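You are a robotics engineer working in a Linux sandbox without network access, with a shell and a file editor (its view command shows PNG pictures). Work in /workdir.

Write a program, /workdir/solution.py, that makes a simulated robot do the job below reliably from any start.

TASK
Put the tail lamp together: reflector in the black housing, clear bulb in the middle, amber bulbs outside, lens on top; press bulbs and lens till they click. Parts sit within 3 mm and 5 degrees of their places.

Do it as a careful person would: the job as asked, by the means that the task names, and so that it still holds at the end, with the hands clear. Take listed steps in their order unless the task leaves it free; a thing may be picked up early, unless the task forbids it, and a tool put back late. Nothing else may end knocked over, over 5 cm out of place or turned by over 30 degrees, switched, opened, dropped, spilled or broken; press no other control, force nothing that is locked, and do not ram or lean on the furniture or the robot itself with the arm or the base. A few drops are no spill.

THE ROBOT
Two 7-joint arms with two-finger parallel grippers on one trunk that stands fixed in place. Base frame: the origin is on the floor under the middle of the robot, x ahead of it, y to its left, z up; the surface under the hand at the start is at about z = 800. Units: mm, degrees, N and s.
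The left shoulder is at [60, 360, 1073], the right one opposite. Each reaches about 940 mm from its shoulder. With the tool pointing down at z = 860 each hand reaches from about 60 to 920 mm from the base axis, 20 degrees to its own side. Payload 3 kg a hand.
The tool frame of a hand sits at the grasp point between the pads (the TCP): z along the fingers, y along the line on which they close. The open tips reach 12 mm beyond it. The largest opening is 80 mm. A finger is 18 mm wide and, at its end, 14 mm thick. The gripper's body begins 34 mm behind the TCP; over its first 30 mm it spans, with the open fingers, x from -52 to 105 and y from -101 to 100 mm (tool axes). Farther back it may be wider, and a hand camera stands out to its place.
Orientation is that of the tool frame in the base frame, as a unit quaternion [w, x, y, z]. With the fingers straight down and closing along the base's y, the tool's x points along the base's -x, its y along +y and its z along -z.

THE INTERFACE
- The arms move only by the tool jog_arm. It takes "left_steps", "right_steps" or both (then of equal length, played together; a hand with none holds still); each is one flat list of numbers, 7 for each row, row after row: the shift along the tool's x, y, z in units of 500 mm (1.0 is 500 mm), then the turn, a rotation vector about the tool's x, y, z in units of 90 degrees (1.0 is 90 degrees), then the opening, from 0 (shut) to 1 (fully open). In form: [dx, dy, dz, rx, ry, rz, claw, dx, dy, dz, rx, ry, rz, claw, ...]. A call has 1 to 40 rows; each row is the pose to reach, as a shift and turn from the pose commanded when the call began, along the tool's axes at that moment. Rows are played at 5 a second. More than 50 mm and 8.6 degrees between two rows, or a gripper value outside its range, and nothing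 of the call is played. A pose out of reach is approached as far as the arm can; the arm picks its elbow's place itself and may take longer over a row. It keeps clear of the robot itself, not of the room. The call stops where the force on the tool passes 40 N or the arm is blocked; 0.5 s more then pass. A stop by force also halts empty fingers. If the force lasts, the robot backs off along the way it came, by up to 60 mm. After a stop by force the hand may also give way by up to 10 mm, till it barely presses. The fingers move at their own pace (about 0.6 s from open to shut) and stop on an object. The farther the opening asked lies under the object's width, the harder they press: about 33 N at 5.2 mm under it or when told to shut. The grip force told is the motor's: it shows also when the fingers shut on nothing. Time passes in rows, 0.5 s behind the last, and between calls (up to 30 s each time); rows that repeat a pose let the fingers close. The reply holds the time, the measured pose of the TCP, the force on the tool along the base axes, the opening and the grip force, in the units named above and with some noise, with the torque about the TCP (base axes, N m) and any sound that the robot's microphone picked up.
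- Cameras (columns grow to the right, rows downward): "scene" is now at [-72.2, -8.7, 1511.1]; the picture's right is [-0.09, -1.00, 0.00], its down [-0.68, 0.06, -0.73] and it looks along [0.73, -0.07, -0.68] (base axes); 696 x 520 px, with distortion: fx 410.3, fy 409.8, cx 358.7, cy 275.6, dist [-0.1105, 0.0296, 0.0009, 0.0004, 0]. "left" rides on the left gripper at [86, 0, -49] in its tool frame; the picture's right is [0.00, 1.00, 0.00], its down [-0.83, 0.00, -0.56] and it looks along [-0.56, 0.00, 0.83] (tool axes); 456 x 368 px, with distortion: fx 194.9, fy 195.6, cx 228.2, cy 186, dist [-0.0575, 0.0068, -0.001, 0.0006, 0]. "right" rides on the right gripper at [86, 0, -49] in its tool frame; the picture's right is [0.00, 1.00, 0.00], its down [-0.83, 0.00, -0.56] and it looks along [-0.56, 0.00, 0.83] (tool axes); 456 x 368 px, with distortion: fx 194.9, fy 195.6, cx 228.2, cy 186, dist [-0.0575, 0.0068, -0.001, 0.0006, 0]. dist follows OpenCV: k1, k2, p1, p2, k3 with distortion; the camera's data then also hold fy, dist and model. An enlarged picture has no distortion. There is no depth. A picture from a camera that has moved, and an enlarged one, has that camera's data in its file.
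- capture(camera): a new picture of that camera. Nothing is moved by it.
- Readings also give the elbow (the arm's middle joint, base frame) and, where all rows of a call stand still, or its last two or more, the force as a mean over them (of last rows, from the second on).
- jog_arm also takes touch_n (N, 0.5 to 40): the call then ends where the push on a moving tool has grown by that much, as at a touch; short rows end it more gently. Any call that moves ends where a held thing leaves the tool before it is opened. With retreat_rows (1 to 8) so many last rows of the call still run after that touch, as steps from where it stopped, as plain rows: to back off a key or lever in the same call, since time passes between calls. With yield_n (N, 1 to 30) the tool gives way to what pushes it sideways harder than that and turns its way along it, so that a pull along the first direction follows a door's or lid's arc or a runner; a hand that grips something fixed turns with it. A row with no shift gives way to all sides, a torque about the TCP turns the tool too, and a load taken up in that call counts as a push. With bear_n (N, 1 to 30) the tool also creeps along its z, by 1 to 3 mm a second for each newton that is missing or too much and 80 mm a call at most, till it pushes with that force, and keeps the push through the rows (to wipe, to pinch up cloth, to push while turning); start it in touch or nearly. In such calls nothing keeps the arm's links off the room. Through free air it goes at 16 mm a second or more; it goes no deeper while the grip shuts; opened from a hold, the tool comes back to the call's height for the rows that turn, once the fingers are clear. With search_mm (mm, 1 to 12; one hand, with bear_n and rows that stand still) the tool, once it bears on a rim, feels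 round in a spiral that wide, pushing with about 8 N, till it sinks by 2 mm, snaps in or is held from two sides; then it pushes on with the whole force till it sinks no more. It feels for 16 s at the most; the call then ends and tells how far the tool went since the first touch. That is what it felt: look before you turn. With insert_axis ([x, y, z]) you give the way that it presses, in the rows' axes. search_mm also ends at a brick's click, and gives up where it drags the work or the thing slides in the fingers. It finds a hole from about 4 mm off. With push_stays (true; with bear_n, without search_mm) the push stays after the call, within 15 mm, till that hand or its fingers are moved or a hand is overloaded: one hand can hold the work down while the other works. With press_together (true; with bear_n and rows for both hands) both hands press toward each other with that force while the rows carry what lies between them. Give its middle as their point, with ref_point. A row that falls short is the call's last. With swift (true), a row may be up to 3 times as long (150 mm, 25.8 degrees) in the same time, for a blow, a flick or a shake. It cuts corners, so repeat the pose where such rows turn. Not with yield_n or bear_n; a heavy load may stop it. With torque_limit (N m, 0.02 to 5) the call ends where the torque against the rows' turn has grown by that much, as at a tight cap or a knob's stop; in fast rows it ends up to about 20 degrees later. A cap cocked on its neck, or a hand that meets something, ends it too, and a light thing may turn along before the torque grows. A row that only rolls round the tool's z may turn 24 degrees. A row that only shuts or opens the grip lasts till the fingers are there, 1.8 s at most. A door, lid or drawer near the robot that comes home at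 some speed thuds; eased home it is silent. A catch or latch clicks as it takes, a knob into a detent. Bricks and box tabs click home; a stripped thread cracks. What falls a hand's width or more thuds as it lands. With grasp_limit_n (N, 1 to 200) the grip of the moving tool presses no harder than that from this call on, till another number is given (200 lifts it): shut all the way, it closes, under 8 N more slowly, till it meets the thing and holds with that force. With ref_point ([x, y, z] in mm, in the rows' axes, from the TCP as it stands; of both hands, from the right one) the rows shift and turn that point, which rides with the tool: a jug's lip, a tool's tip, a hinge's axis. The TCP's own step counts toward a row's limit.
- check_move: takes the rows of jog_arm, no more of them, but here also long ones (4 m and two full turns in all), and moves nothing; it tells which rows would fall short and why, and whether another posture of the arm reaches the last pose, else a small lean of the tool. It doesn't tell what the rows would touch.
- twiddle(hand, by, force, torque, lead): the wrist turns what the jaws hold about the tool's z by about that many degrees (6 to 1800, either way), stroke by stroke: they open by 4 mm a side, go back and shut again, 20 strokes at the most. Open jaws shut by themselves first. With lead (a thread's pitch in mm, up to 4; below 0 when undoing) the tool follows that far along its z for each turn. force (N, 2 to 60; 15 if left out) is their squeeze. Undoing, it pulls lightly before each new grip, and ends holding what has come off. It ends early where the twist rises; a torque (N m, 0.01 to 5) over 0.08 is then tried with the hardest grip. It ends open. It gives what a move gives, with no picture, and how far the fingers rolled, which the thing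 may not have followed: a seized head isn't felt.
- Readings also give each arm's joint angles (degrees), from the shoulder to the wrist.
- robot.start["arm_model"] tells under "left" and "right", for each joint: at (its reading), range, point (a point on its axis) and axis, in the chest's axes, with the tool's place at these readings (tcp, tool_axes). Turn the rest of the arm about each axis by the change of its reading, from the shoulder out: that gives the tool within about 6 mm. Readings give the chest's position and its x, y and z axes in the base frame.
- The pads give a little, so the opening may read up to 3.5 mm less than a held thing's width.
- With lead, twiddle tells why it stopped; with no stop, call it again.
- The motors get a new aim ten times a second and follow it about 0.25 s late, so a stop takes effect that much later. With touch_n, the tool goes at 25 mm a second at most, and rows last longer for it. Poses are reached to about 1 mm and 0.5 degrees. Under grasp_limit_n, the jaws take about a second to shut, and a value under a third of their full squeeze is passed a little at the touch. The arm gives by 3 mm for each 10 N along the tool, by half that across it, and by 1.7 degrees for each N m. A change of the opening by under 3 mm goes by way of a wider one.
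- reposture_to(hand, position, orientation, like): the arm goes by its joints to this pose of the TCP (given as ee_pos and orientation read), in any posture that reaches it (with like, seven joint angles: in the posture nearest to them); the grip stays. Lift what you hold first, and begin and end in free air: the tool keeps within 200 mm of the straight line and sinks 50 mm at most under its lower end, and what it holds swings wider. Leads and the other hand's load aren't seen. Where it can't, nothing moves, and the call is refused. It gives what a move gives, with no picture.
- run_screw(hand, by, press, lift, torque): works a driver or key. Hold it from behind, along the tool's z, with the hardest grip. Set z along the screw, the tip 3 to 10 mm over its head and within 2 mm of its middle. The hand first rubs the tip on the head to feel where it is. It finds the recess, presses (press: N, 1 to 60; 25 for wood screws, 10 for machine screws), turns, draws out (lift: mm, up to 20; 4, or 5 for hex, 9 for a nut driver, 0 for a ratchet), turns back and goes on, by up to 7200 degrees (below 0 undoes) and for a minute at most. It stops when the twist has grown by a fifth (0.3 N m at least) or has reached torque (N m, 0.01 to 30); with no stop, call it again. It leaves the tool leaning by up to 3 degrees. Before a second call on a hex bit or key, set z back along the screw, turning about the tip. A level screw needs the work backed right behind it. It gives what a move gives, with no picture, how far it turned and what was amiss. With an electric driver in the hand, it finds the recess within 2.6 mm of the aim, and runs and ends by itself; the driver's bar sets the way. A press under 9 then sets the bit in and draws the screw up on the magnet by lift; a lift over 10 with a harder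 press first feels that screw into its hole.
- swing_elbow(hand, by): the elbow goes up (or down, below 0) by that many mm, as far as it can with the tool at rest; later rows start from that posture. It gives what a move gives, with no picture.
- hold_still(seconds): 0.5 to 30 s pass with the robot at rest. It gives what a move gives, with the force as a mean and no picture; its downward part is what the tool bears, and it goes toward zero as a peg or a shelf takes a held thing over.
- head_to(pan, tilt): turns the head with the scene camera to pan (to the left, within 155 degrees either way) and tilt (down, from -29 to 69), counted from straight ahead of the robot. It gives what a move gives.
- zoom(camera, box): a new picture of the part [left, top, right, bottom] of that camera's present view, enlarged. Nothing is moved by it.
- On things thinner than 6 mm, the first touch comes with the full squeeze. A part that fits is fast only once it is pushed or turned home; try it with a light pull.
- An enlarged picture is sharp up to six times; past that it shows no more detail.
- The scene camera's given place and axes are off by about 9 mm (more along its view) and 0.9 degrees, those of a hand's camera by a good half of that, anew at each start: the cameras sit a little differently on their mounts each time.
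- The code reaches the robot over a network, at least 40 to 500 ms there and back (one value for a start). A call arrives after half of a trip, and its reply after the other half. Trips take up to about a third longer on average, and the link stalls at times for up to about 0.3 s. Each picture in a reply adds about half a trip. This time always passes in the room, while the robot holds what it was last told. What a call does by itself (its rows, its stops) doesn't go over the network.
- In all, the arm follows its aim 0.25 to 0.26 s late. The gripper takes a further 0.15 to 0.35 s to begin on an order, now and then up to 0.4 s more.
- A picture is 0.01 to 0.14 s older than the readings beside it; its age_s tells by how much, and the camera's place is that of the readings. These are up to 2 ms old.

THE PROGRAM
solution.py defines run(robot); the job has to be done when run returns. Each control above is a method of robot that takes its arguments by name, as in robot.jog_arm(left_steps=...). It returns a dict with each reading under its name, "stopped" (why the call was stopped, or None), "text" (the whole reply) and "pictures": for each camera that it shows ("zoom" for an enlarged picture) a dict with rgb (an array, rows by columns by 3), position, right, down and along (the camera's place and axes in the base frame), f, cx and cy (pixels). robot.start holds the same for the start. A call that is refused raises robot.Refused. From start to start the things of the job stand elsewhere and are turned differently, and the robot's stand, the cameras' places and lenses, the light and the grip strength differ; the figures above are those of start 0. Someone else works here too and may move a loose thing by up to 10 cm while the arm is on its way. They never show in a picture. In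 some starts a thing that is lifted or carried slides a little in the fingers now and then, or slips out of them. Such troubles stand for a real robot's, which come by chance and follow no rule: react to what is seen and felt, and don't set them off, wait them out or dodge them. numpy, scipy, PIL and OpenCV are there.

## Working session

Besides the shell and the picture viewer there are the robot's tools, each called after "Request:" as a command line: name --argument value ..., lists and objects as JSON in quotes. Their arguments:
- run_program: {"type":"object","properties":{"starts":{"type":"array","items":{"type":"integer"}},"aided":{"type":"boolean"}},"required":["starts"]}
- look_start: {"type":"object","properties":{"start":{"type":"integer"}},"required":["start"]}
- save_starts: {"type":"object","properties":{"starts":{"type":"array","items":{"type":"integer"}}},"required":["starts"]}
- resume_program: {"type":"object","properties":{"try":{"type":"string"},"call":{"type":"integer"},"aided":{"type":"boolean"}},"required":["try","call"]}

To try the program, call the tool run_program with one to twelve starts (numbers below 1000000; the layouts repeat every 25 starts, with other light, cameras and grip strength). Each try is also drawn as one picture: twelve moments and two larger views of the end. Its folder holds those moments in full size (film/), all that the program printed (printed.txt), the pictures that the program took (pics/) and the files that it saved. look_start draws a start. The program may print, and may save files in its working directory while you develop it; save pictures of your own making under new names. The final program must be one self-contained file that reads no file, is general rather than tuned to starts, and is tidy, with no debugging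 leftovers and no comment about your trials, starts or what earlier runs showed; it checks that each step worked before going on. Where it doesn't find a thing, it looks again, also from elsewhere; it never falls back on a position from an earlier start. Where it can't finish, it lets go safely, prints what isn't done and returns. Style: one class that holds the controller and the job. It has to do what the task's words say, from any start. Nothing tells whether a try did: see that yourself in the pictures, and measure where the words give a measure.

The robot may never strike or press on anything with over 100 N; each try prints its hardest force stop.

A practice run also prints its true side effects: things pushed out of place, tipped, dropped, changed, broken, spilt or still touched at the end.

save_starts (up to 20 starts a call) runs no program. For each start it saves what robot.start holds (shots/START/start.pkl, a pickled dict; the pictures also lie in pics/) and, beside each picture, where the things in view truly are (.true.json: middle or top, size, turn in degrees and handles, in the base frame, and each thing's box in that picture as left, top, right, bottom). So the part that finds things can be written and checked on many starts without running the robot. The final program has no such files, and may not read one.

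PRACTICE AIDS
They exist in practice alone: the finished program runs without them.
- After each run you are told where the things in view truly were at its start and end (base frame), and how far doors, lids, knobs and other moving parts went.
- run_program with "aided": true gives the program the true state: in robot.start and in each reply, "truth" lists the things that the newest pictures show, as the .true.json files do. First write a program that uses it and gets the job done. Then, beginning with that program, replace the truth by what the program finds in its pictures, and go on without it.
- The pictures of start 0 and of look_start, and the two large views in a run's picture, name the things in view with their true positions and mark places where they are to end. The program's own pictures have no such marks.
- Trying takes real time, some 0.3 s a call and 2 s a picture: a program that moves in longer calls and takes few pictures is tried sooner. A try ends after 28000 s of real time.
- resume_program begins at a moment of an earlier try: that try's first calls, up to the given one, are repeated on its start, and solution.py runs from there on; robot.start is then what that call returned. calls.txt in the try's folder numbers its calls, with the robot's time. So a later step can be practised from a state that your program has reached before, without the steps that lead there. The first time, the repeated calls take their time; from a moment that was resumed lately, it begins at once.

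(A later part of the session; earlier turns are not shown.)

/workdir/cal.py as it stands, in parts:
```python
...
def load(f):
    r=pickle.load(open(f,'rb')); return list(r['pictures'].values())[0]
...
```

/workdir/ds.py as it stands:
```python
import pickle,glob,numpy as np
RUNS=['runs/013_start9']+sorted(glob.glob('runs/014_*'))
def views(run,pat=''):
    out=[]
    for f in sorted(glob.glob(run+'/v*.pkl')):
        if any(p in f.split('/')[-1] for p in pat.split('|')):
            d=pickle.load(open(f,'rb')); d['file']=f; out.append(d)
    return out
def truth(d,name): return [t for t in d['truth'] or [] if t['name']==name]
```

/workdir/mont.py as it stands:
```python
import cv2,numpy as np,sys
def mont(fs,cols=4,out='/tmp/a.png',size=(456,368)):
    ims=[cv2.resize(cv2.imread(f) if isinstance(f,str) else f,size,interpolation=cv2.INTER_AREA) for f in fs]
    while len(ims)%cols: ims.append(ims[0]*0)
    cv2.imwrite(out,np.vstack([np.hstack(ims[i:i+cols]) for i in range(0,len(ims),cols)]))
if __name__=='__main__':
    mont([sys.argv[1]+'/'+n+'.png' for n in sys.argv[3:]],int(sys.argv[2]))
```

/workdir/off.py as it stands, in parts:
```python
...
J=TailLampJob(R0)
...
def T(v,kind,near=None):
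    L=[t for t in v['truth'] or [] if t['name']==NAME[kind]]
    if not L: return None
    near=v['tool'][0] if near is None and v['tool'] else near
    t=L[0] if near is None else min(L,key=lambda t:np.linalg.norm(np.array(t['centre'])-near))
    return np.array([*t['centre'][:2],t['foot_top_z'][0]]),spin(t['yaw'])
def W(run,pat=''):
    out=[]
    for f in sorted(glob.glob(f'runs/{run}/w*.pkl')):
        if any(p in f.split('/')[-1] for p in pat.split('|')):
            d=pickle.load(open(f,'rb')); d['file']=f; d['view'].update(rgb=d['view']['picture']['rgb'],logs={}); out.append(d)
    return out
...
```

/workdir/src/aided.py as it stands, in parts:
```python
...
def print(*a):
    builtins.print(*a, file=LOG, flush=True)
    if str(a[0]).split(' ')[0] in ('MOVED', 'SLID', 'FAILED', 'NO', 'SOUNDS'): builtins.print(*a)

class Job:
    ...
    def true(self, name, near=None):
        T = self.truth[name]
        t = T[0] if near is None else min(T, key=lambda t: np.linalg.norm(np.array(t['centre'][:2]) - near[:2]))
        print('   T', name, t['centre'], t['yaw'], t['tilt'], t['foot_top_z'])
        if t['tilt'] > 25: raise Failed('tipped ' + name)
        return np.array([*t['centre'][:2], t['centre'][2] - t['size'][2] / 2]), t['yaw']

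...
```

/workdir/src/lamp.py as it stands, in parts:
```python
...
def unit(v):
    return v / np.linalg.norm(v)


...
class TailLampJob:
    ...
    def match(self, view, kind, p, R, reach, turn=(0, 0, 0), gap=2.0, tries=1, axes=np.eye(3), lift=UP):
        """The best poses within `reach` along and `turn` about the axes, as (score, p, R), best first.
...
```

```bash
cd /workdir && sed -n 315,480p src/lamp.py
```

```text
    def match(self, view, kind, p, R, reach, turn=(0, 0, 0), gap=2.0, tries=1, axes=np.eye(3), lift=UP):
        """The best poses within `reach` along and `turn` about the axes, as (score, p, R), best first.

        A grid of mesh `gap` gives the seeds, which then climb. The third shift runs along `lift`.
        """
        limits = np.r_[reach, turn].astype(float)
        scale = np.r_[1, 1, 1, [7.0 if kind in BULBS else 1.0] * 3]
        slide = np.column_stack([axes[:, 0], axes[:, 1], lift])

        def place(x):
            return p + slide @ x[:3], axes @ Rotation.from_euler("xyz", x[3:], degrees=True).as_matrix() @ axes.T @ R

        def rate(ticks, mesh):
            shifts, turns = np.array(list(itertools.product(*ticks[:3]))), np.array(list(itertools.product(*ticks[3:])))
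            middle = shifts.mean(0)
            table = np.array([self.agreement(view, kind, *place(np.r_[middle, t]), (shifts - middle) @ slide.T, mesh) for t in turns])
            return np.c_[shifts, turns[table.argmax(0)]], table.max(0)

        seeds, rough = rate([np.linspace(-l, l, 2 * int(np.ceil(l / s / gap)) + 1) for l, s in zip(limits, scale)], gap)
        found = []
        for _ in range(tries):
            x, step = seeds[rough.argmax()], 0.6 * gap
            rough[np.linalg.norm(seeds[:, :3] - x[:3], axis=1) < 15] = -1
            for _ in range(40):
                ticks = [np.clip(c + step * s * np.array([0, -1, 1]), -l, l) if l else [0] for c, s, l in zip(x, scale, limits)]
                near, scores = rate(ticks, np.clip(2 * step, 0.4, gap))
                if np.allclose(x, near[scores.argmax()]):
                    step /= 2
                x = near[scores.argmax()]
                if step < 0.06:
                    break
            found.append((float(scores.max()), *place(x)))
        return sorted(found, key=lambda f: -f[0])

    def amber_spots(self, view, height):
        """Middles of the amber patches of about a bulb's size, taken to lie at this height."""
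        r, g, b = np.moveaxis(self.log_colours(view, 0.7), -1, 0)
        mask = (r - g > 0.35) & (g - b > 0.4) & (r - b > 1.15)
        _, _, boxes, middles = cv2.connectedComponentsWithStats(mask.astype(np.uint8))
        spots = []
        for box, middle in zip(boxes[1:], middles[1:]):
            ray = view["axes"] @ np.r_[(middle - view["centre"]) / view["f"], 1]
            depth = (height - view["eye"][2]) / ray[2]
            if depth > 0 and 130 < box[4] * (depth / view["f"]) ** 2 < 1500:
                spots.append(view["eye"] + depth * ray)
        return spots

    # ---- Finding things

    def model(self, thing):
        """The outline that stands for a thing, and the height of its foot."""
        if thing != "lamp":
            return thing, PARTS[thing]["rest"]
        return ("reflector", FLOOR) if self.fitted else ("housing", 0)

    def socket(self, offset):
        p, R = self.known["lamp"]
        return np.r_[(p + offset * R[:, 0])[:2], self.table[self.hand]], R

    def in_lamp(self, p, margin):
        return any(apart(p, self.socket(offset)[0]) < margin for kind, offset in self.fitted if kind in BULBS)

    def recognise(self, view, thing, p, R, reach):
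        """The pose of a thing within `reach` of p, or None."""
        kind, rest = self.model(thing)
        p = np.r_[p[:2], self.table[view["camera"]] + rest]
        if kind in BULBS:
            if kind == "amber":
                spots = [spot - 25 * UP for spot in self.amber_spots(view, p[2] + 25) if apart(spot, p) < 1.4 * reach + 5]
                found = [self.match(view, kind, spot, R, (8, 8, 0), gap=1)[0] for spot in spots]
            else:
                found = self.match(view, kind, p, R, (reach, reach, 0), gap=3, tries=1 + reach // 15)
            found = [self.match(view, kind, q, R, (2, 2, 0), (0, 0, 90), gap=0.8)[0] for _, q, _ in found]
            found = [f for f in found if f[0] > SURE[kind] and not self.in_lamp(f[1], 20)]
            found.sort(key=lambda f: apart(f[1], p) if kind == "amber" else -f[0])
        else:
            found = self.match(view, kind, p, R, (reach, reach, 0), (0, 0, 90), gap=6 if reach > 150 else 4.5, tries=5)
            found += self.match(view, kind, p, R, (6, 6, 0), (0, 0, 4))
            found = [f for f in found if f[0] > SURE[kind] * (0.65 if apart(f[1], p) < 3 else 1)]
            found.sort(key=lambda f: -f[0])
        if not found:
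            return None
        return found[0][1], spin(heading(R) + wrap(heading(found[0][2]) - heading(R)))

    def measure(self, thing, reach=65, radius=115):
        """Looks for a thing about its last known place from where the hand is, and notes its pose."""
        p, R = self.known[thing]
        seen = self.recognise(self.picture(p + 20 * UP, radius), thing, p, R, reach)
        if seen:
            self.known[thing] = seen
        return seen is not None

    def bulb_in_row(self, view, kind):
        """From afar: the amber bulb farthest to the right, or the clear one in line with the amber ones."""
        spots = [p - 23 * UP for p in self.amber_spots(view, TABLE + 33)]
        spots = sorted((p for p in spots if 400 < p[0] < 1000 and not self.in_lamp(p + self.skew, 30)), key=lambda p: p[1])
        row = self.known.get("amber", (None, spin(90)))[1]
        if len(spots) > 1:
            row = spin(np.degrees(np.arctan2(*(spots[1] - spots[0])[1::-1])))
        if not spots or kind == "amber":
            return (spots[0], row) if spots else None
        middle = np.mean(spots[:2], 0)
        score, p, _ = self.match(self.picture(middle, 130, view["camera"]), kind, middle, row, (110, 6, 0), gap=3, tries=4, axes=row)[0]
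        return (p, row) if score > 0.4 else None

    def survey(self, thing):
        """Looks over the table with the head's camera, from several directions if need be."""
        for pan, centre in ((-6, (680, -60)), (14, (680, 220)), (-26, (640, -360))):
            if pan != self.pan:
                self.pan, self.now = pan, self.robot.head_to(pan=pan, tilt=42)
                self.camera["scene"] = self.as_view(self.robot.capture(camera="scene")["pictures"]["scene"], np.zeros(6))
            view = self.picture(np.r_[centre, TABLE], 290, "scene")
            if thing in BULBS:
                seen = self.bulb_in_row(view, thing)
            else:
                seen = self.recognise(view, thing, np.r_[centre, TABLE], self.known.get(thing, (None, spin(90)))[1], 330)
            if seen:
                self.known[thing] = (seen[0] + self.skew, seen[1])
                return True
        return False

    def look_from(self, point, turn, pitch, distance):
        """Aims the hand's camera at a point; with no turn, it looks away from the shoulder."""
        yaw = self.bearing(self.hand, point) - SIDE[self.hand] * turn
        camera = self.camera[self.hand]
        p = point - tool_axes(yaw, pitch) @ (camera["eye"] + distance * camera["axes"][:, 2])
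        self.travel(np.r_[p[:2], max(p[2], CLEAR)], yaw, pitch)

    def search(self, thing):
        """Finds a thing anew: from above its last place, with the head, then by sweeping the table."""
        if thing in self.known and self.hand in self.mount:
            turn = SIDE[self.hand] * (self.bearing(self.hand, self.known[thing][0]) - self.aim[self.hand]["yaw"])
            for turn in (np.clip(turn, 0, 180), 120):
                self.look_from(self.known[thing][0], turn, -turn / 6, 260)
                if self.measure(thing, 135, 170):
                    return
        if self.aim[self.hand]["p"][0] > 400:
            self.park()
        if self.survey(thing):
            return
        for y, x in itertools.product((-80, 120, -280), (600, 780)):
            spot = np.array([x, y, TABLE])
            self.look_from(spot, 150, -25, 280)
            seen = self.recognise(self.picture(spot, 170), thing, spot, spin(90), 135)
            if seen:
                self.known[thing] = seen
                return
        raise RuntimeError(f"the {thing} was not found")

    def calibrate(self):
        """Finds how the hand's camera sits on its mount, and the table's height, from six looks at the lamp."""
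        kind, rest = self.model("lamp")
        self.jaws(80)
        for _ in range(4):
            surveyed = self.known["lamp"][0]
            views = []
            for turn, pitch, distance in ((10, 5, 280), (10, 5, 180), (120, -20, 170), (120, -20, 280), (185, -30, 280), (185, -30, 170)):
                p, R = self.known["lamp"]
                self.look_from(p + 20 * UP, turn, pitch, distance)
                view = self.picture(p + 20 * UP, 110 if views else 150)
                seen = self.recognise(view, "lamp", p, R, 120)
                if seen:
                    views = [v for v in views if apart(v[1], seen[0]) < 25] + [(view["picture"], *seen)]
                    self.known["lamp"] = seen
            x, misfit = self.solve_mount(kind, TABLE + rest, views) if len(views) >= 5 else (None, np.inf)
```

```bash
cd /workdir && python off.py 016_start0 calibrate && grep -n "calibrate" -A60 runs/016_start0/log.txt | tail -150 | cut -c1-220
```

```text
97-    pic 18 lower_in_slid
98-      match reflector (1, 2, 0) (0.59 [ 622.91 -111.44  901.  ] yaw85.5) tilt0.3 []
99-      match reflector (12, 2, 10) (0.59 [ 622.82 -111.32  900.85] yaw85.5) tilt0.4 []
100-< slid False
101-    74.6 r  [743.6, -120.2, 886.1] F [0.2, 0.2, -1.0] M [0.01, 0.0, 0.01] op 48.5 18.5 q47 82.3 -67.5   
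102-    76.5 r {'touch_n': 4} [744.7, -119.6, 859.0] F [0.5, 0.1, -0.7] M [0.0, -0.04, 0.01] op 48.5 18.6 q47 82.0 -67.4   
103-> slid ()
104-    pic 19 lower_in_slid
105-      match reflector (1, 2, 0) (0.62 [ 744.59 -119.94  832.7 ] yaw85.3) tilt0.1 []
106-      match reflector (12, 2, 10) (0.63 [ 744.47 -119.68  832.48] yaw85.5) tilt0.1 []
107-< slid False
108-    78.2 r {'touch_n': 4} [746.4, -119.7, 852.0] F [0.3, 0.0, 0.2] M [0.01, 0.0, -0.01] op 48.5 18.3 q47 81.4 -67.4   
109-    79.1 r {'touch_n': 4} [746.6, -118.6, 851.6] F [-0.1, 0.3, -0.8] M [0.03, -0.02, -0.01] op 48.5 18.3 q47 81.2 -67.4   
110-    81.9 r {'touch_n': 4} [746.7, -118.9, 836.6] F [-0.8, 0.3, -0.1] M [0.01, 0.01, 0.02] op 48.5 18.4 q47 81.0 -67.4   
111-< lower_in True
112-    83.1 r  [746.7, -118.9, 836.6] F [0.6, -0.7, 0.2] M [0.02, 0.01, -0.02] op 63.5 0.1 q47 81.0 -67.4   
113-> sits_in_lamp (reflector 8.00)
114-    84.6 r  [747.7, -119.1, 898.1] F [0.1, 0.3, -0.3] M [0.02, -0.04, -0.02] op 63.5 0.0 q47 80.6 -67.1   
--
273:> calibrate ()
274-    178.4 l  [379.0, 399.8, 1089.4] F [-0.2, 0.0, -0.1] M [0.01, 0.03, -0.02] op 80.0 0.0 q47 154.3 -2.9   
275-    182.0 l  [683.7, -60.5, 999.2] F [-0.8, 0.3, -0.5] M [-0.01, 0.01, -0.02] op 80.0 0.1 q47 74.1 -7.3   
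276:    pic 39 pick:amber_calibrate
277-      match reflector (120, 120, 0) (0.21 [ 750.43 -118.65  808.  ] yaw85.0) tilt0.0 [0.18, 0.17]
278-      match reflector (6, 6, 0) (0.21 [ 750.42 -118.58  808.  ] yaw85.0) tilt0.0 []
279-    184.3 l  [720.1, -100.5, 922.9] F [0.0, -0.6, -0.7] M [0.06, 0.02, -0.02] op 80.0 0.0 q47 52.7 -6.9   
280:    pic 40 pick:amber_calibrate
281-      match reflector (120, 120, 0) (0.18 [ 748.85 -122.1   808.  ] yaw85.4) tilt0.0 [0.14, 0.11]
282-      match reflector (6, 6, 0) (0.18 [ 748.72 -122.1   808.  ] yaw85.5) tilt0.0 []
283-    186.5 l  [719.3, -103.7, 921.3] F [-0.1, 0.7, -0.2] M [0.04, -0.05, 0.0] op 80.0 0.1 q47 25.8 -28.9   ['row 4 (row 4: the arm is stretched; short by 2.0 mm and 7.0 degrees)']
284:    pic 41 pick:amber_calibrate
285-      match reflector (120, 120, 0) (0.18 [751.69 -81.82 808.  ] yaw85.4) tilt0.0 [0.17, 0.1]
286-      match reflector (6, 6, 0) (0.20 [ 748.74 -116.55  808.  ] yaw85.4) tilt0.0 []
287-    188.2 l  [718.2, -102.8, 923.9] F [-0.1, -0.9, 0.1] M [-0.01, 0.03, -0.02] op 80.0 0.0 q47 23.1 -30.4   ['row 1 (row 1: the arm is stretched; short by 6.0 mm and 5.0 degrees)']
288:    pic 42 pick:amber_calibrate
289-      match reflector (120, 120, 0) (0.21 [ 747.92 -115.69  808.  ] yaw85.5) tilt0.0 [0.17, 0.16]
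290-      match reflector (6, 6, 0) (0.21 [ 747.92 -115.8   808.  ] yaw85.6) tilt0.0 []
291-    189.7 l  [717.4, -101.8, 925.8] F [0.0, 0.5, 0.2] M [0.02, 0.01, -0.01] op 80.0 0.0 q47 26.1 -34.4   ['row 1 (row 1: the arm is stretched; short by 3.0 mm and 4.0 degrees)']
292:    pic 43 pick:amber_calibrate
293-      match reflector (120, 120, 0) (0.20 [ 747.25 -123.2   808.  ] yaw84.5) tilt0.0 [0.16, 0.16]
294-      match reflector (6, 6, 0) (0.21 [ 748.22 -115.65  808.  ] yaw85.5) tilt0.0 []
295-    191.7 l  [715.8, -100.5, 925.3] F [-0.3, 0.3, 0.2] M [-0.01, -0.02, -0.01] op 80.0 0.2 q47 24.5 -37.6   ['row 1 (row 1: the arm is stretched; short by 3.0 mm and 4.0 degrees)']
296:    pic 44 pick:amber_calibrate
297-      match reflector (120, 120, 0) (0.21 [ 746.1 -115.1  808. ] yaw84.8) tilt0.0 [0.16, 0.13]
298-      match reflector (6, 6, 0) (0.19 [ 745.24 -124.63  808.  ] yaw84.7) tilt0.0 []
299-> search (lamp)
300-    193.6 l  [715.2, -99.7, 930.3] F [-0.1, -0.7, 0.2] M [0.0, 0.01, -0.01] op 80.0 0.0 q47 27.8 -37.5   
301-    198.1 l  [378.2, 402.0, 1088.6] F [-0.3, 0.0, -0.3] M [0.02, -0.02, -0.01] op 80.0 0.1 q47 154.4 -6.3   
302-> survey (lamp)
303-    pic 45 search:lamp_survey:lamp
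304-      match reflector (330, 330, 0) (0.64 [760.25 -99.86 808.  ] yaw86.1) tilt0.0 [0.29, 0.16]
305-      match reflector (6, 6, 0) (0.05 [683.9 -61.1 808. ] yaw88.2) tilt0.0 []
306-< survey True
307-    204.7 l  [687.8, -55.4, 1003.0] F [-0.5, -0.6, -0.6] M [0.03, 0.0, 0.03] op 80.0 0.1 q47 73.4 -5.9   
308:    pic 46 pick:amber_calibrate
309-      match reflector (120, 120, 0) (0.29 [ 748.49 -131.34  808.  ] yaw85.0) tilt0.0 [0.23, 0.2]
310-      match reflector (6, 6, 0) (0.22 [ 749.11 -124.96  808.  ] yaw85.1) tilt0.0 []
311-    206.9 l  [722.2, -94.9, 928.3] F [-0.5, 0.9, -0.4] M [-0.02, -0.02, 0.03] op 80.0 0.1 q47 52.6 -5.7   
312:    pic 47 pick:amber_calibrate
313-      match reflector (120, 120, 0) (0.17 [ 748.74 -122.51  808.  ] yaw85.0) tilt0.0 [0.13, 0.12]
314-      match reflector (6, 6, 0) (0.17 [ 748.81 -122.51  808.  ] yaw85.0) tilt0.0 []
315-    209.5 l  [721.5, -100.4, 925.6] F [-0.4, -0.4, -0.1] M [0.03, -0.03, 0.0] op 80.0 0.0 q47 25.5 -28.5   ['row 4 (row 4: the arm is stretched; short by 2.0 mm and 7.0 degrees)']
316:    pic 48 pick:amber_calibrate
317-      match reflector (120, 120, 0) (0.20 [ 747.64 -123.1   808.  ] yaw84.7) tilt0.0 [0.16, 0.15]
318-      match reflector (6, 6, 0) (0.18 [ 746.96 -116.06  808.  ] yaw83.3) tilt0.0 []
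319-    211.2 l  [720.2, -99.7, 928.1] F [-0.7, 1.1, 0.4] M [-0.04, 0.0, -0.01] op 80.0 0.0 q47 26.3 -30.1   ['row 1 (row 1: the arm is stretched; short by 6.0 mm and 5.0 degrees)']
320:    pic 49 pick:amber_calibrate
321-      match reflector (120, 120, 0) (0.21 [ 747.9  -115.76  808.  ] yaw85.1) tilt0.0 [0.18, 0.15]
322-      match reflector (6, 6, 0) (0.21 [ 747.71 -115.76  808.  ] yaw84.8) tilt0.0 []
323-    213.2 l  [719.0, -99.4, 928.5] F [-0.2, -0.5, 0.7] M [-0.02, 0.02, -0.01] op 80.0 0.1 q47 24.1 -31.9   ['row 1 (row 1: the arm is stretched; short by 4.0 mm and 6.0 degrees)']
324:    pic 50 pick:amber_calibrate
325-      match reflector (120, 120, 0) (0.21 [ 748.32 -115.76  808.  ] yaw85.4) tilt0.0 [0.15, 0.15]
326-      match reflector (6, 6, 0) (0.21 [ 748.08 -115.76  808.  ] yaw84.9) tilt0.0 []
327-    215.1 l  [718.4, -97.7, 927.6] F [0.4, 1.0, -1.2] M [-0.02, 0.01, 0.03] op 80.0 0.1 q47 29.4 -36.3   ['row 1 (row 1: the arm is stretched; short by 2.0 mm and 4.0 degrees)']
328:    pic 51 pick:amber_calibrate
329-      match reflector (120, 120, 0) (0.18 [ 745.79 -115.59  808.  ] yaw83.4) tilt0.0 [0.16, 0.14]
330-      match reflector (6, 6, 0) (0.21 [ 747.78 -115.46  808.  ] yaw85.7) tilt0.0 []
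331-> search (lamp)
332-    217.1 l  [718.4, -97.6, 929.8] F [0.2, 0.2, -0.5] M [0.01, -0.02, -0.02] op 80.0 0.0 q47 28.4 -36.3   
333-    221.6 l  [375.6, 398.5, 1086.6] F [0.9, -0.8, -0.6] M [-0.01, -0.03, -0.02] op 80.0 0.0 q47 155.0 1.6   
334-> survey (lamp)
335-    pic 52 search:lamp_survey:lamp
336-      match reflector (330, 330, 0) (0.64 [760.02 -99.86 808.  ] yaw86.1) tilt0.0 [0.29, 0.16]
337-      match reflector (6, 6, 0) (0.06 [683.48 -64.75 808.  ] yaw90.1) tilt0.0 []
338-< survey True
339-    228.4 l  [686.9, -61.6, 1003.8] F [-0.1, 0.7, -0.4] M [0.01, 0.01, -0.05] op 80.0 0.1 q47 72.6 -9.7   
340:    pic 53 pick:amber_calibrate
341-      match reflector (120, 120, 0) (0.21 [ 750.43 -118.2   808.  ] yaw85.1) tilt0.0 [0.19, 0.18]
342-      match reflector (6, 6, 0) (0.21 [ 750.36 -118.26  808.  ] yaw85.0) tilt0.0 []
343-    230.9 l  [723.6, -100.8, 921.9] F [-0.6, 0.9, -0.5] M [-0.01, 0.0, 0.04] op 80.0 0.1 q47 50.8 -8.8   
344:    pic 54 pick:amber_calibrate
345-      match reflector (120, 120, 0) (0.18 [ 748.18 -122.34  808.  ] yaw85.6) tilt0.0 [0.13, 0.12]
346-      match reflector (6, 6, 0) (0.18 [ 748.13 -122.36  808.  ] yaw85.6) tilt0.0 []
347-    233.5 l  [720.4, -103.1, 922.0] F [-0.6, 0.7, 0.4] M [0.02, -0.05, -0.03] op 80.0 0.0 q47 27.5 -29.7   ['row 4 (row 4: the arm is stretched; short by 4.0 mm and 6.0 degrees)']
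348:    pic 55 pick:amber_calibrate
349-      match reflector (120, 120, 0) (0.20 [ 747.76 -123.27  808.  ] yaw84.6) tilt0.0 [0.19, 0.15]
350-      match reflector (6, 6, 0) (0.18 [ 746.73 -116.81  808.  ] yaw83.3) tilt0.0 []
351-    235.7 l  [718.5, -101.4, 926.2] F [0.1, -0.5, 0.9] M [0.0, -0.05, 0.02] op 80.0 0.1 q47 28.6 -32.9   ['row 1 (row 1: the arm is stretched; short by 4.0 mm and 4.0 degrees)']
352:    pic 56 pick:amber_calibrate
353-      match reflector (120, 120, 0) (0.21 [ 747.08 -123.01  808.  ] yaw84.7) tilt0.0 [0.16, 0.15]
354-      match reflector (6, 6, 0) (0.21 [ 748.01 -116.14  808.  ] yaw85.3) tilt0.0 []
355-    237.4 l  [717.3, -100.0, 927.9] F [-0.6, 0.4, 0.1] M [-0.02, -0.02, 0.01] op 80.0 0.0 q47 27.8 -36.5   ['row 1 (row 1: the arm is stretched; short by 3.0 mm and 4.0 degrees)']
356:    pic 57 pick:amber_calibrate
357-      match reflector (120, 120, 0) (0.21 [ 747.84 -115.34  808.  ] yaw85.7) tilt0.0 [0.18, 0.14]
358-      match reflector (6, 6, 0) (0.20 [ 747.41 -115.84  808.  ] yaw85.0) tilt0.0 []
359-    239.2 l  [715.0, -99.0, 927.8] F [0.6, 0.8, 0.4] M [0.0, -0.03, 0.0] op 80.0 0.1 q47 21.4 -40.3   ['row 1 (row 1: the arm is stretched; short by 3.0 mm and 4.0 degrees)']
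360:    pic 58 pick:amber_calibrate
361-      match reflector (120, 120, 0) (0.21 [ 747.5  -114.75  808.  ] yaw85.5) tilt0.0 [0.16, 0.16]
362-      match reflector (6, 6, 0) (0.17 [ 746.38 -124.96  808.  ] yaw85.4) tilt0.0 []
363-> search (lamp)
364-    241.3 l  [714.8, -99.4, 929.3] F [1.0, 0.5, 0.3] M [-0.03, -0.01, 0.01] op 80.0 0.0 q47 23.9 -40.1   
365-    246.1 l  [380.2, 402.1, 1090.2] F [-0.3, 0.1, 0.4] M [-0.01, -0.01, 0.0] op 80.0 0.0 q47 154.0 3.4   
366-> survey (lamp)
367-    pic 59 search:lamp_survey:lamp
368-      match reflector (330, 330, 0) (0.64 [760.02 -99.86 808.  ] yaw86.1) tilt0.0 [0.29, 0.16]
369-      match reflector (6, 6, 0) (0.05 [683.4 -64.9 808. ] yaw90.1) tilt0.0 []
370-< survey True
371-    252.7 l  [684.8, -58.2, 1001.9] F [0.0, 0.0, 0.3] M [0.02, 0.03, 0.02] op 80.0 0.1 q47 74.3 -12.2   
372:    pic 60 pick:amber_calibrate
373-      match reflector (120, 120, 0) (0.32 [ 748.43 -130.41  808.  ] yaw85.0) tilt0.0 [0.21, 0.2]
374-      match reflector (6, 6, 0) (0.26 [ 748.88 -124.96  808.  ] yaw85.1) tilt0.0 []
375-    255.1 l  [718.7, -98.3, 925.9] F [-0.6, 0.3, -0.7] M [-0.01, 0.0, 0.02] op 80.0 0.1 q47 54.1 -10.8   
376:    pic 61 pick:amber_calibrate
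377-      match reflector (120, 120, 0) (0.18 [ 748.74 -123.01  808.  ] yaw85.5) tilt0.0 [0.12, 0.12]
378-      match reflector (6, 6, 0) (0.15 [ 749.91 -113.11  808.  ] yaw85.1) tilt0.0 []
379-    257.4 l  [718.9, -102.7, 923.2] F [0.4, -0.1, 0.5] M [0.03, 0.01, -0.01] op 80.0 0.0 q47 30.1 -31.1   ['row 4 (row 4: the arm is stretched; short by 2.0 mm and 6.0 degrees)']
380:    pic 62 pick:amber_calibrate
381-      match reflector (120, 120, 0) (0.20 [ 747.76 -123.1   808.  ] yaw84.7) tilt0.0 [0.17, 0.13]
382-      match reflector (6, 6, 0) (0.20 [ 748.38 -116.29  808.  ] yaw85.3) tilt0.0 []
383-    259.2 l  [717.5, -100.7, 927.4] F [0.2, 0.1, 0.1] M [-0.01, -0.04, 0.01] op 80.0 0.0 q47 25.7 -34.5   ['row 1 (row 1: the arm is stretched; short by 5.0 mm and 3.0 degrees)']
384:    pic 63 pick:amber_calibrate
385-      match reflector (120, 120, 0) (0.21 [ 747.67 -115.93  808.  ] yaw85.1) tilt0.0 [0.16, 0.15]
386-      match reflector (6, 6, 0) (0.22 [ 747.93 -115.84  808.  ] yaw85.3) tilt0.0 []
387-    261.2 l  [715.6, -99.5, 929.6] F [-0.2, 0.5, 0.2] M [-0.04, -0.05, 0.0] op 80.0 0.1 q47 24.9 -37.9   ['row 1 (row 1: the arm is stretched; short by 4.0 mm and 4.0 degrees)']
388:    pic 64 pick:amber_calibrate
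389-      match reflector (120, 120, 0) (0.21 [ 746.91 -115.34  808.  ] yaw84.7) tilt0.0 [0.17, 0.16]
390-      match reflector (6, 6, 0) (0.19 [ 746.23 -124.96  808.  ] yaw85.3) tilt0.0 []
391-    263.1 l  [714.5, -98.8, 928.5] F [-0.4, -1.0, 0.5] M [-0.04, -0.02, 0.0] op 80.0 0.0 q47 21.7 -41.5   ['row 1 (row 1: the arm is stretched; short by 3.0 mm and 4.0 degrees)']
392:    pic 65 pick:amber_calibrate
393-      match reflector (120, 120, 0) (0.20 [ 747.59 -115.17  808.  ] yaw85.5) tilt0.0 [0.17, 0.15]
394-      match reflector (6, 6, 0) (0.20 [ 747.56 -115.09  808.  ] yaw85.6) tilt0.0 []
395-> search (lamp)
396-    265.2 l  [713.7, -98.0, 930.6] F [-0.9, 0.0, -0.6] M [-0.03, 0.01, 0.0] op 80.0 0.1 q47 27.9 -41.5   
397-    269.6 l  [379.0, 398.3, 1094.7] F [-0.2, -0.4, 0.3] M [0.04, 0.03, 0.03] op 80.0 0.0 q47 153.3 3.3   
398-> survey (lamp)
399-    pic 66 search:lamp_survey:lamp
400-      match reflector (330, 330, 0) (0.64 [760.14 -99.75 808.  ] yaw86.2) tilt0.0 [0.29, 0.16]
401-      match reflector (6, 6, 0) (0.06 [684.15 -64.68 808.  ] yaw90.1) tilt0.0 []
402-< survey True
403-    273.6 l  [378.9, 398.2, 1094.2] F [-0.1, -1.4, -0.4] M [-0.03, 0.02, 0.0] op 80.0 0.2 q47 153.4 3.2   
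```

View /tmp/a.png

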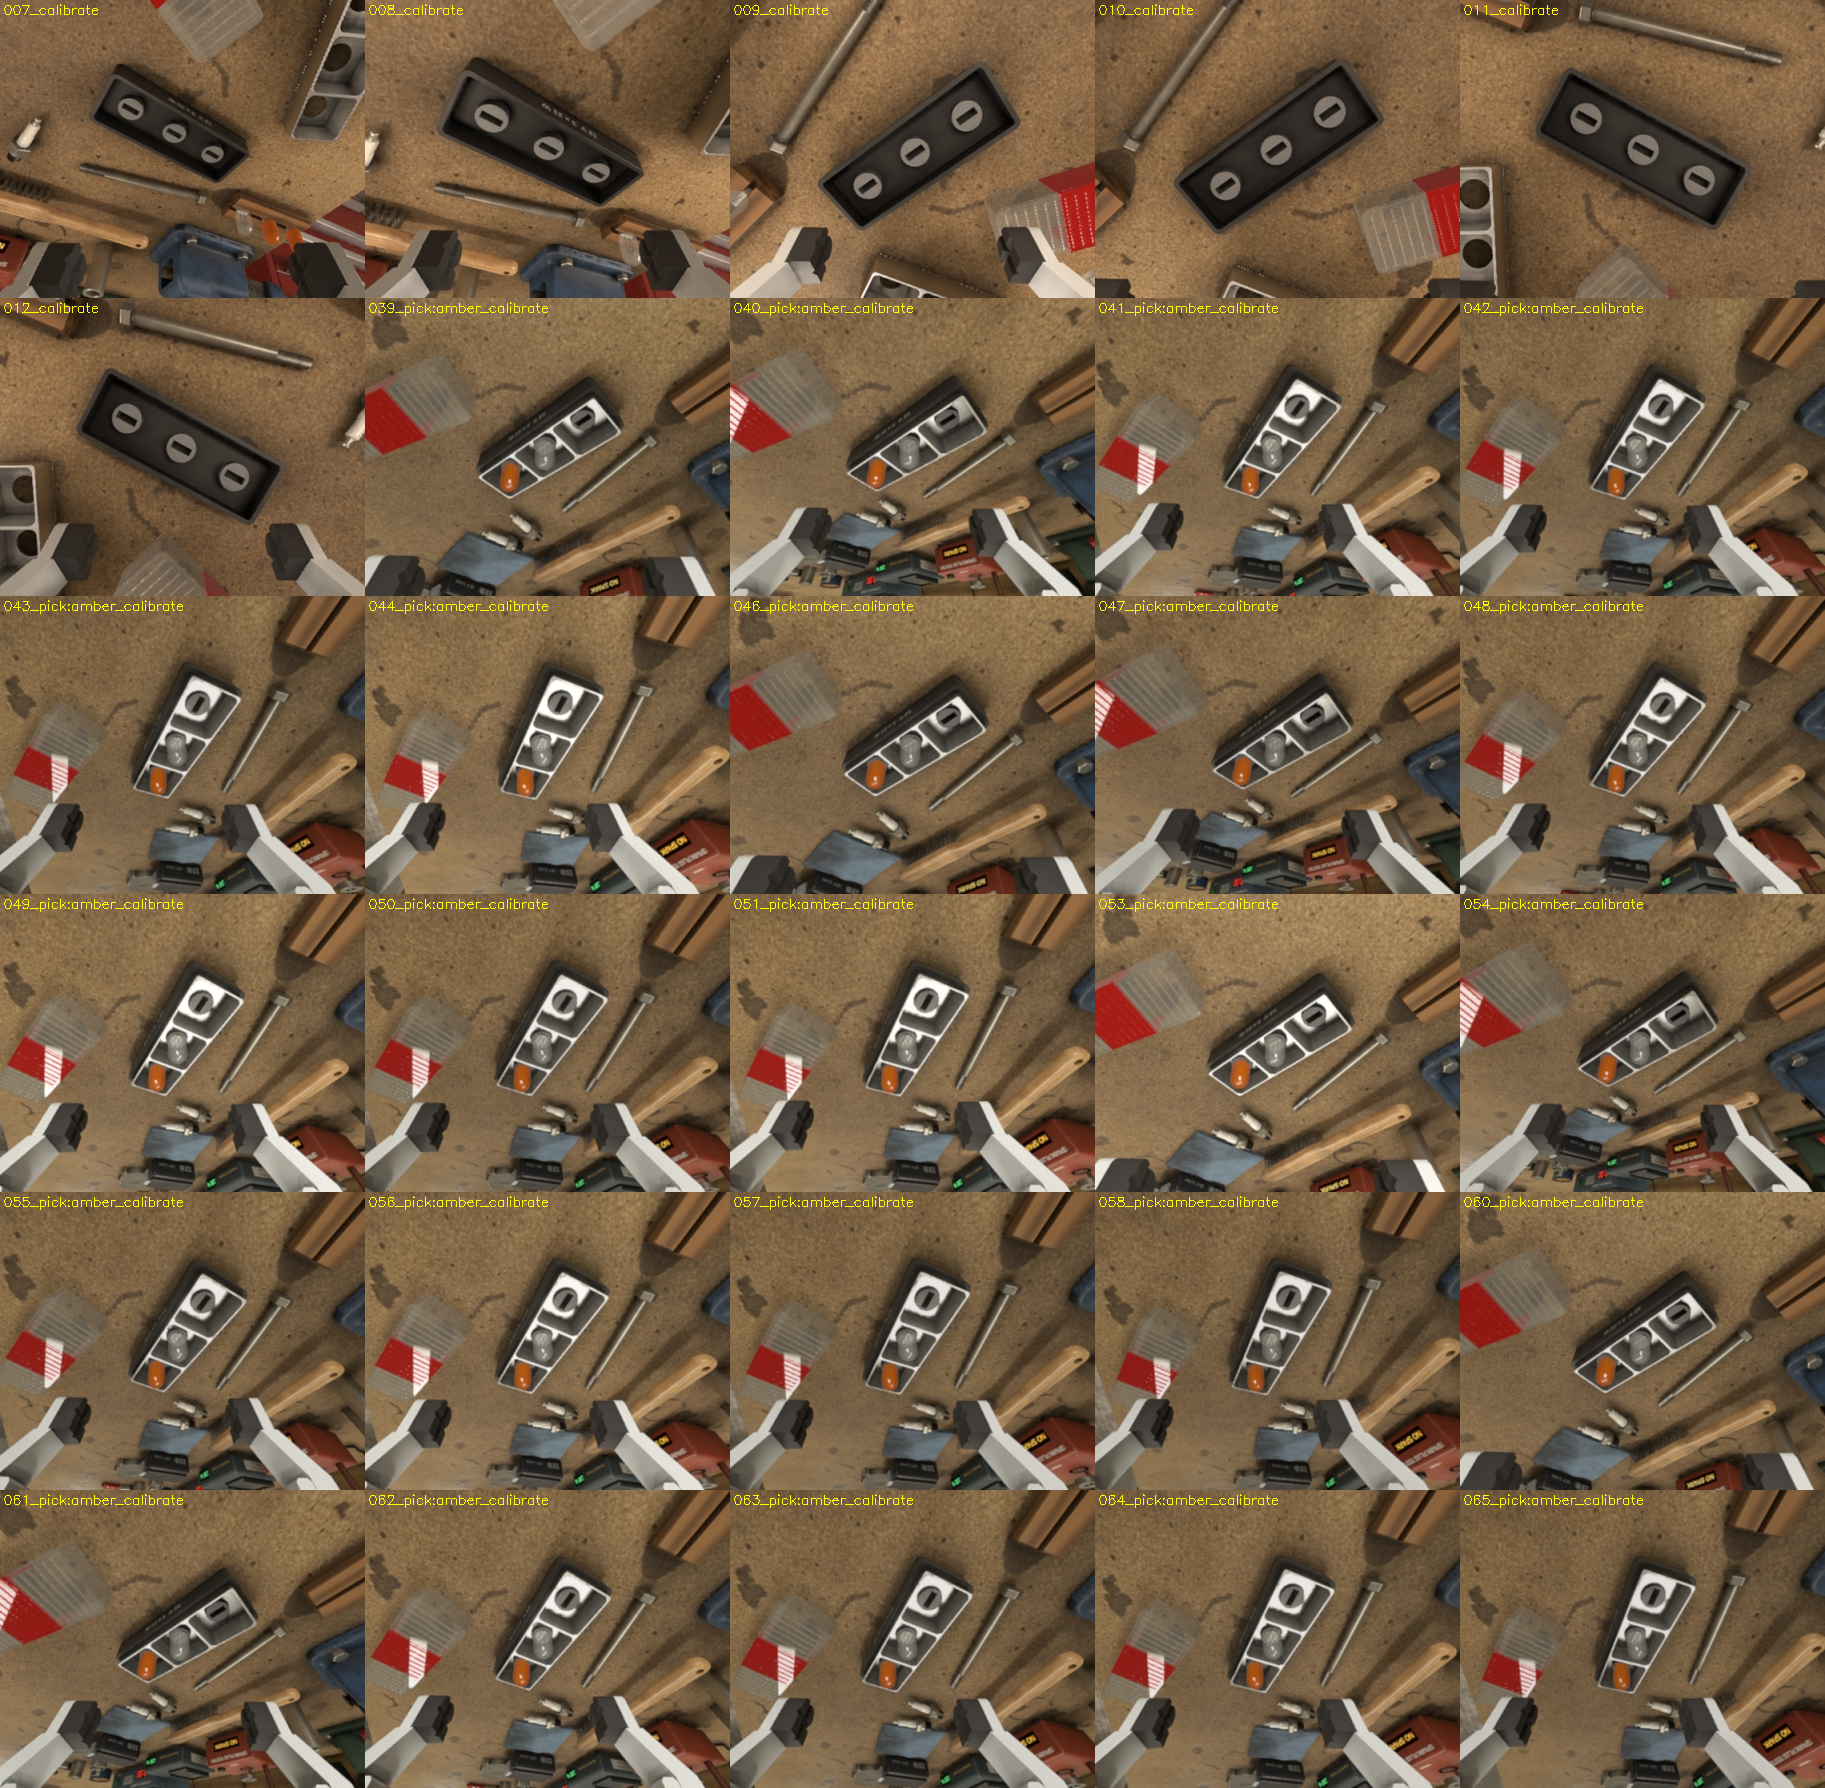

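```bash
cd /workdir && cat > t9.py <<'EOF'
from off import *
for run in ('016_start0','016_start102'):
  for d in W(run,'amber_calibrate')[:9]:
    v=d['view']; p,R=d['known']['lamp']; p=np.r_[p[:2],808]
    t=time.time()
    f=J.match(v,'reflector',p,R,(20,20,0),(0,0,4),gap=3)[0]
    g=J.match(v,'reflector',f[1],f[2],(8,8,24),(0,0,2),gap=2,lift=unit(v['eye']-f[1]))[0]
    print(d['file'][-30:],round(f[0],2),f[1],round(g[0],2),g[1],np.linalg.norm(v['eye']-g[1]).round(),T(d,'reflector',p)[0] if d['truth'] else '', round(time.time()-t,1))
EOF
python t9.py
```

```text
/w039_pick:amber_calibrate.pkl 0.21 [ 750.36 -118.63  808.  ] 0.6 [ 743.12 -121.02  818.69] 284.0 [ 747. -118.  808.] 0.1
/w040_pick:amber_calibrate.pkl 0.18 [ 748.79 -122.19  808.  ] 0.65 [ 742.81 -121.58  817.67] 192.0 [ 747. -118.  808.] 0.1
/w041_pick:amber_calibrate.pkl 0.2 [ 748.74 -116.56  808.  ] 0.39 [ 740.23 -117.05  821.26] 186.0 [ 747. -118.  808.] 0.2
/w042_pick:amber_calibrate.pkl 0.2 [ 747.17 -122.86  808.  ] 0.61 [ 741.5  -121.24  817.41] 194.0 [ 747. -118.  808.] 0.2
/w043_pick:amber_calibrate.pkl 0.21 [ 748.29 -115.78  808.  ] 0.38 [ 740.01 -115.82  821.97] 189.0 [ 747. -118.  808.] 0.1
/w044_pick:amber_calibrate.pkl 0.23 [ 744.76 -127.41  808.  ] 0.6 [ 740.75 -121.04  816.58] 196.0 [ 747. -118.  808.] 0.2
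/w046_pick:amber_calibrate.pkl 0.23 [ 749.63 -118.69  808.  ] 0.61 [ 742.63 -121.09  818.46] 288.0 [ 747. -118.  808.] 0.1
/w047_pick:amber_calibrate.pkl 0.17 [ 748.73 -122.5   808.  ] 0.65 [ 742.77 -121.39  818.09] 197.0 [ 747. -118.  808.] 0.2
/w048_pick:amber_calibrate.pkl 0.2 [ 748.46 -115.88  808.  ] 0.38 [ 740.32 -116.29  821.3 ] 189.0 [ 747. -118.  808.] 0.1
/w042_pick:amber_calibrate.pkl 0.32 [ 758.24 -155.4   808.  ] 0.68 [ 752.49 -147.54  817.4 ] 289.0 [ 750. -150.  808.] 0.2
/w043_pick:amber_calibrate.pkl 0.2 [ 756.51 -153.98  808.  ] 0.68 [ 751.08 -147.56  816.89] 210.0 [ 750. -150.  808.] 0.2
/w044_pick:amber_calibrate.pkl 0.07 [ 743.17 -141.97  808.  ] 0.2 [ 741.98 -137.05  827.47] 190.0 [ 750. -150.  808.] 0.1
/w045_pick:amber_calibrate.pkl 0.08 [ 743.62 -142.19  808.  ] 0.2 [ 742.31 -137.14  827.5 ] 192.0 [ 750. -150.  808.] 0.2
/w046_pick:amber_calibrate.pkl 0.07 [ 744.07 -141.74  808.  ] 0.19 [ 742.82 -136.7   827.52] 193.0 [ 750. -150.  808.] 0.2
/w047_pick:amber_calibrate.pkl 0.21 [ 758.08 -141.18  808.  ] 0.34 [ 752.8  -136.67  815.66] 206.0 [ 750. -150.  808.] 0.2
/w049_pick:amber_calibrate.pkl 0.23 [ 758.07 -159.56  808.  ] 0.68 [ 752.29 -147.58  817.11] 292.0 [ 750. -150.  808.] 0.2
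/w050_pick:amber_calibrate.pkl 0.2 [ 757.06 -141.45  808.  ] 0.4 [ 747.79 -142.08  820.96] 202.0 [ 750. -150.  808.] 0.2
/w051_pick:amber_calibrate.pkl 0.22 [ 759.65 -154.66  808.  ] 0.64 [ 752.52 -147.93  817.53] 205.0 [ 750. -150.  808.] 0.2
```

```bash
cd /workdir && grep -n "> plan (amber" runs/016_start108/log.txt | head -4; awk 'NR>=250 && NR<=330' runs/016_start108/log.txt | grep -v "match" | cut -c1-200; ls runs/016_start108/ | grep -v pkl; ls runs/016_start108/film
```

```text
192:> plan (amber -50)
270:> plan (amber 50)
279:> plan (amber 50)
294:> plan (amber 50)
    174.9 r {'touch_n': 4} [789.8, -136.9, 855.8] F [-0.4, 0.0, 0.0] M [-0.01, 0.0, 0.0] op 18.7 14.3 q47 84.6 -180.6   
    176.8 r {'touch_n': 4} [789.9, -136.3, 848.8] F [-0.9, 0.4, -1.0] M [0.0, 0.04, -0.02] op 18.7 13.9 q47 84.3 -180.5   
< lower_in True
    178.1 r  [789.9, -136.3, 849.0] F [0.2, 0.0, -0.3] M [0.0, 0.01, 0.03] op 33.8 0.1 q47 84.7 -180.2   
> press_bulb (-50)
    179.4 r  [789.7, -136.9, 879.3] F [1.0, 0.5, 0.6] M [-0.01, -0.01, 0.01] op 33.8 0.1 q47 85.4 -180.7   
    pic 38 fit:amber_press_bulb
    182.2 r  [789.8, -136.9, 879.4] F [0.2, 0.2, 0.0] M [0.0, 0.01, 0.01] op 0.0 20.5 q47 85.4 -180.7   
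    183.6 r {'touch_n': 4} [786.6, -136.7, 867.6] F [-0.4, 0.6, 0.0] M [-0.02, 0.0, -0.02] op 0.0 20.1 q47 86.2 -180.2   
    184.7 r {'touch_n': 4} [786.7, -135.8, 866.9] F [0.5, -0.6, -0.7] M [0.01, 0.01, -0.01] op 0.0 19.8 q47 85.6 -180.4   
    185.8 r {'touch_n': 4} [787.7, -135.8, 866.8] F [0.8, 0.3, -0.8] M [0.01, -0.01, 0.01] op 0.0 19.8 q47 85.5 -179.9   
    187.0 r {'touch_n': 4} [787.1, -135.5, 865.8] F [0.8, 0.0, -0.1] M [-0.02, -0.02, 0.0] op 0.0 20.2 q47 85.6 -180.2   
    188.8 r {'touch_n': 3} [787.9, -136.1, 861.8] F [0.2, 0.4, 1.7] M [0.01, 0.0, 0.0] op 0.0 20.1 q47 85.2 -180.2 stopped in row 6 (right hand): the force snap 
> press ()
    190.1 r  [786.4, -136.7, 891.8] F [-0.8, 0.9, 0.0] M [0.04, 0.02, -0.02] op 0.0 20.1 q47 86.1 -180.7   
    191.2 r  [786.3, -136.6, 899.9] F [-0.7, 0.9, 1.2] M [0.06, -0.02, 0.02] op 0.0 20.5 q47 86.1 -180.8   
> fit (amber 50)
> pick (amber 50)
> plan (amber 50)
< plan (right 214.93 -15 214.69)
    192.6 r  [785.6, -136.4, 900.1] F [-0.4, 0.1, 0.3] M [-0.01, -0.01, 0.01] op 30.0 0.0 q47 86.4 -180.7   
> approach (amber 214.93 -15 0)
    194.7 r  [692.6, 71.9, 914.9] F [-0.6, -0.3, 0.3] M [-0.05, -0.02, -0.02] op 30.0 0.2 q47 84.2 -164.5   
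    pic 39 pick:amber_approach:amber
< approach False
> plan (amber 50)
< plan (right 214.51 -15 214.69)
    196.1 r  [692.8, 71.5, 914.9] F [-0.2, 0.7, 0.0] M [-0.01, 0.01, -0.01] op 30.0 0.1 q47 84.2 -164.5   
> approach (amber 214.51 -15 0)
    197.3 r  [660.5, 99.2, 917.0] F [-0.8, 0.1, 0.1] M [0.01, 0.01, 0.01] op 30.0 0.1 q47 87.5 -159.6   
    pic 40 pick:amber_approach:amber
    199.3 r  [661.8, 98.0, 875.5] F [0.4, -0.1, 0.8] M [0.01, 0.0, 0.0] op 30.0 0.2 q47 87.1 -158.4   
    pic 41 pick:amber_approach:amber
    201.8 r {'touch_n': 4} [662.8, 98.2, 851.4] F [0.1, -0.3, 1.8] M [0.09, -0.08, 0.04] op 30.0 0.0 q47 86.5 -157.6 stopped in row 5 (right hand): the force  
< approach False
    203.5 r  [664.1, 98.7, 899.5] F [-0.8, -0.6, 0.6] M [0.0, -0.03, -0.01] op 30.0 0.1 q47 86.6 -159.2   
> plan (amber 50)
< plan (right 214.93 -15 214.69)
    204.4 r  [664.0, 98.8, 899.3] F [0.6, 0.4, -0.8] M [0.01, 0.0, 0.03] op 30.0 0.1 q47 86.6 -159.2   
> approach (amber 214.93 -15 0)
    205.6 r  [662.3, 98.3, 915.9] F [0.4, -0.8, 1.0] M [-0.01, 0.02, 0.05] op 30.0 0.0 q47 87.2 -160.1   
    pic 42 pick:amber_approach:amber
    207.4 r  [662.9, 98.7, 877.1] F [0.0, 0.2, -0.1] M [0.02, 0.01, 0.0] op 30.0 0.0 q47 86.8 -158.9   
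    pic 43 pick:amber_approach:amber
    209.9 r {'touch_n': 4} [663.2, 97.4, 851.6] F [0.2, 0.2, 1.6] M [-0.02, 0.0, -0.02] op 30.0 0.0 q47 86.5 -158.1 stopped in row 5 (right hand): the force  
< approach False
    211.6 r  [663.0, 97.8, 900.6] F [0.0, -0.2, 0.2] M [0.04, 0.0, -0.03] op 30.0 0.1 q47 87.0 -159.6   
> plan (amber 50)
< plan (right 214.51 -15 214.69)
    212.5 r  [662.9, 97.8, 900.4] F [0.0, 0.4, -0.5] M [0.0, 0.0, 0.03] op 30.0 0.1 q47 87.1 -159.5   
> approach (amber 214.51 -15 0)
    213.6 r  [663.0, 98.5, 917.7] F [0.2, 0.0, -0.3] M [-0.02, 0.0, -0.01] op 30.0 0.0 q47 86.7 -159.6   
    pic 44 pick:amber_approach:amber
    215.6 r  [663.6, 98.1, 877.1] F [0.8, 0.5, -1.1] M [0.01, 0.05, 0.01] op 30.0 0.0 q47 86.5 -158.2   
    pic 45 pick:amber_approach:amber
    218.1 r {'touch_n': 4} [663.7, 97.0, 851.8] F [0.0, -0.6, 1.0] M [0.07, -0.07, -0.03] op 30.0 0.1 q47 86.3 -157.5 stopped in row 5 (right hand): the force  
< approach False
    219.8 r  [663.5, 96.9, 899.6] F [-0.6, 0.0, -0.6] M [-0.02, -0.02, 0.01] op 30.0 0.1 q47 86.9 -158.9   
> plan (amber 50)
< plan (right 215.09 -15 214.69)
    220.8 r  [663.5, 96.9, 899.4] F [0.3, 0.8, 0.1] M [0.01, 0.04, 0.03] op 30.0 0.0 q47 86.9 -158.9   
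> approach (amber 215.09 -15 0)
    222.0 r  [663.2, 96.6, 915.4] F [0.6, 0.3, -0.8] M [0.01, -0.01, -0.03] op 30.0 0.1 q47 87.0 -159.9   
    pic 46 pick:amber_approach:amber
calls.txt
film
film.png
log.txt
pics
printed.txt
solution.py
00_0s.png
01_12s.png
02_45s.png
03_64s.png
04_80s.png
05_99s.png
06_124s.png
07_146s.png
08_171s.png
09_203s.png
10_254s.png
11_294s.png
```

```bash
cd /workdir && python - <<'EOF'
import json,glob,numpy as np
np.set_printoptions(suppress=True,linewidth=200,precision=0)
d=json.load(open(glob.glob('shots/8/pics/*scene*.true.json')[0]))
print(type(d))
for t in (d if isinstance(d,list) else d['things']): print(t)
EOF
```

```text
<class 'dict'>
{'name': 'tail lamp housing', 'centre': [753.0, -101.0, 812.0], 'size': [160.0, 58.0, 24.0], 'yaw': 140.0, 'tilt': 0, 'foot_top_z': [800.0, 824.0], 'box': [319, 238, 358, 276]}
{'name': 'lamp reflector', 'centre': [615.0, -136.0, 813.0], 'size': [151.0, 49.0, 26.0], 'yaw': 122.0, 'tilt': 0, 'foot_top_z': [800.0, 826.0], 'box': [332, 265, 380, 302]}
{'name': 'amber bulb', 'centre': [700.0, 71.0, 830.0], 'size': [20.0, 20.0, 41.0], 'yaw': -39.0, 'tilt': 0, 'foot_top_z': [810.0, 851.0], 'box': [283, 262, 290, 274]}
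{'name': 'clear bulb', 'centre': [734.0, 43.0, 830.0], 'size': [20.0, 20.0, 41.0], 'yaw': -39.0, 'tilt': 0, 'foot_top_z': [810.0, 851.0], 'box': [291, 255, 299, 265]}
{'name': 'amber bulb', 'centre': [666.0, 99.0, 830.0], 'size': [20.0, 20.0, 41.0], 'yaw': -39.0, 'tilt': 0, 'foot_top_z': [810.0, 851.0], 'box': [273, 271, 281, 282]}
{'name': 'tail lamp lens', 'centre': [751.0, -325.0, 815.0], 'size': [160.0, 58.0, 31.0], 'yaw': -58.0, 'tilt': 0, 'foot_top_z': [800.0, 831.0], 'box': [382, 232, 425, 266]}
{'name': 'vice jaw', 'centre': [711.0, 208.0, 868.0], 'moves': 'slides', 'axis': [-0.71, 0.71, 0.0], 'now': 36.0, 'shut_open': [0.0, 60.0], 'box': [218, 243, 255, 281]}
{'name': 'vice handle', 'centre': [705.0, 214.0, 852.0], 'handles': [[619.0, 216.0, 852.0]], 'moves': 'turns', 'axis': [-0.71, 0.71, 0.0], 'pivot': [667.0, 252.0, 852.0], 'now': 3240.0, 'shut_open': [0.0, 5400.0], 'box': [204, 266, 242, 293]}
{'name': 'parts scale tare button', 'centre': [671.0, 509.0, 979.0], 'handles': [[671.0, 509.0, 981.0]], 'moves': 'slides', 'axis': [0.0, 0.0, -1.0], 'now': -0.0, 'shut_open': [0.0, 2.0], 'box': [115, 252, 122, 257]}
{'name': 'bulb block', 'centre': [700.0, 71.0, 809.0], 'size': [124.0, 44.0, 18.0], 'yaw': -39.0, 'tilt': 0, 'foot_top_z': [800.0, 818.0], 'box': [269, 258, 304, 290]}
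{'name': 'long engine bolt', 'centre': [812.0, -49.0, 808.0], 'size': [160.0, 17.0, 20.0], 'yaw': -35.0, 'tilt': 30, 'foot_top_z': [795.0, 821.0], 'box': [308, 235, 334, 263]}
{'name': 'parts scale', 'centre': [693.0, 608.0, 969.0], 'size': [170.0, 220.0, 18.0], 'yaw': -45.0, 'tilt': 0, 'foot_top_z': [960.0, 978.0], 'box': [43, 228, 132, 288]}
{'name': 'used spark plug', 'centre': [913.0, -149.0, 810.0], 'size': [24.0, 21.0, 75.0], 'yaw': -57.0, 'tilt': 90, 'foot_top_z': [800.0, 821.0], 'box': [339, 222, 353, 233]}
{'name': 'drive boss', 'centre': [933.0, 85.0, 837.0], 'size': [30.0, 30.0, 75.0], 'yaw': -45.0, 'tilt': 0, 'foot_top_z': [800.0, 875.0], 'box': [275, 214, 287, 236]}
```

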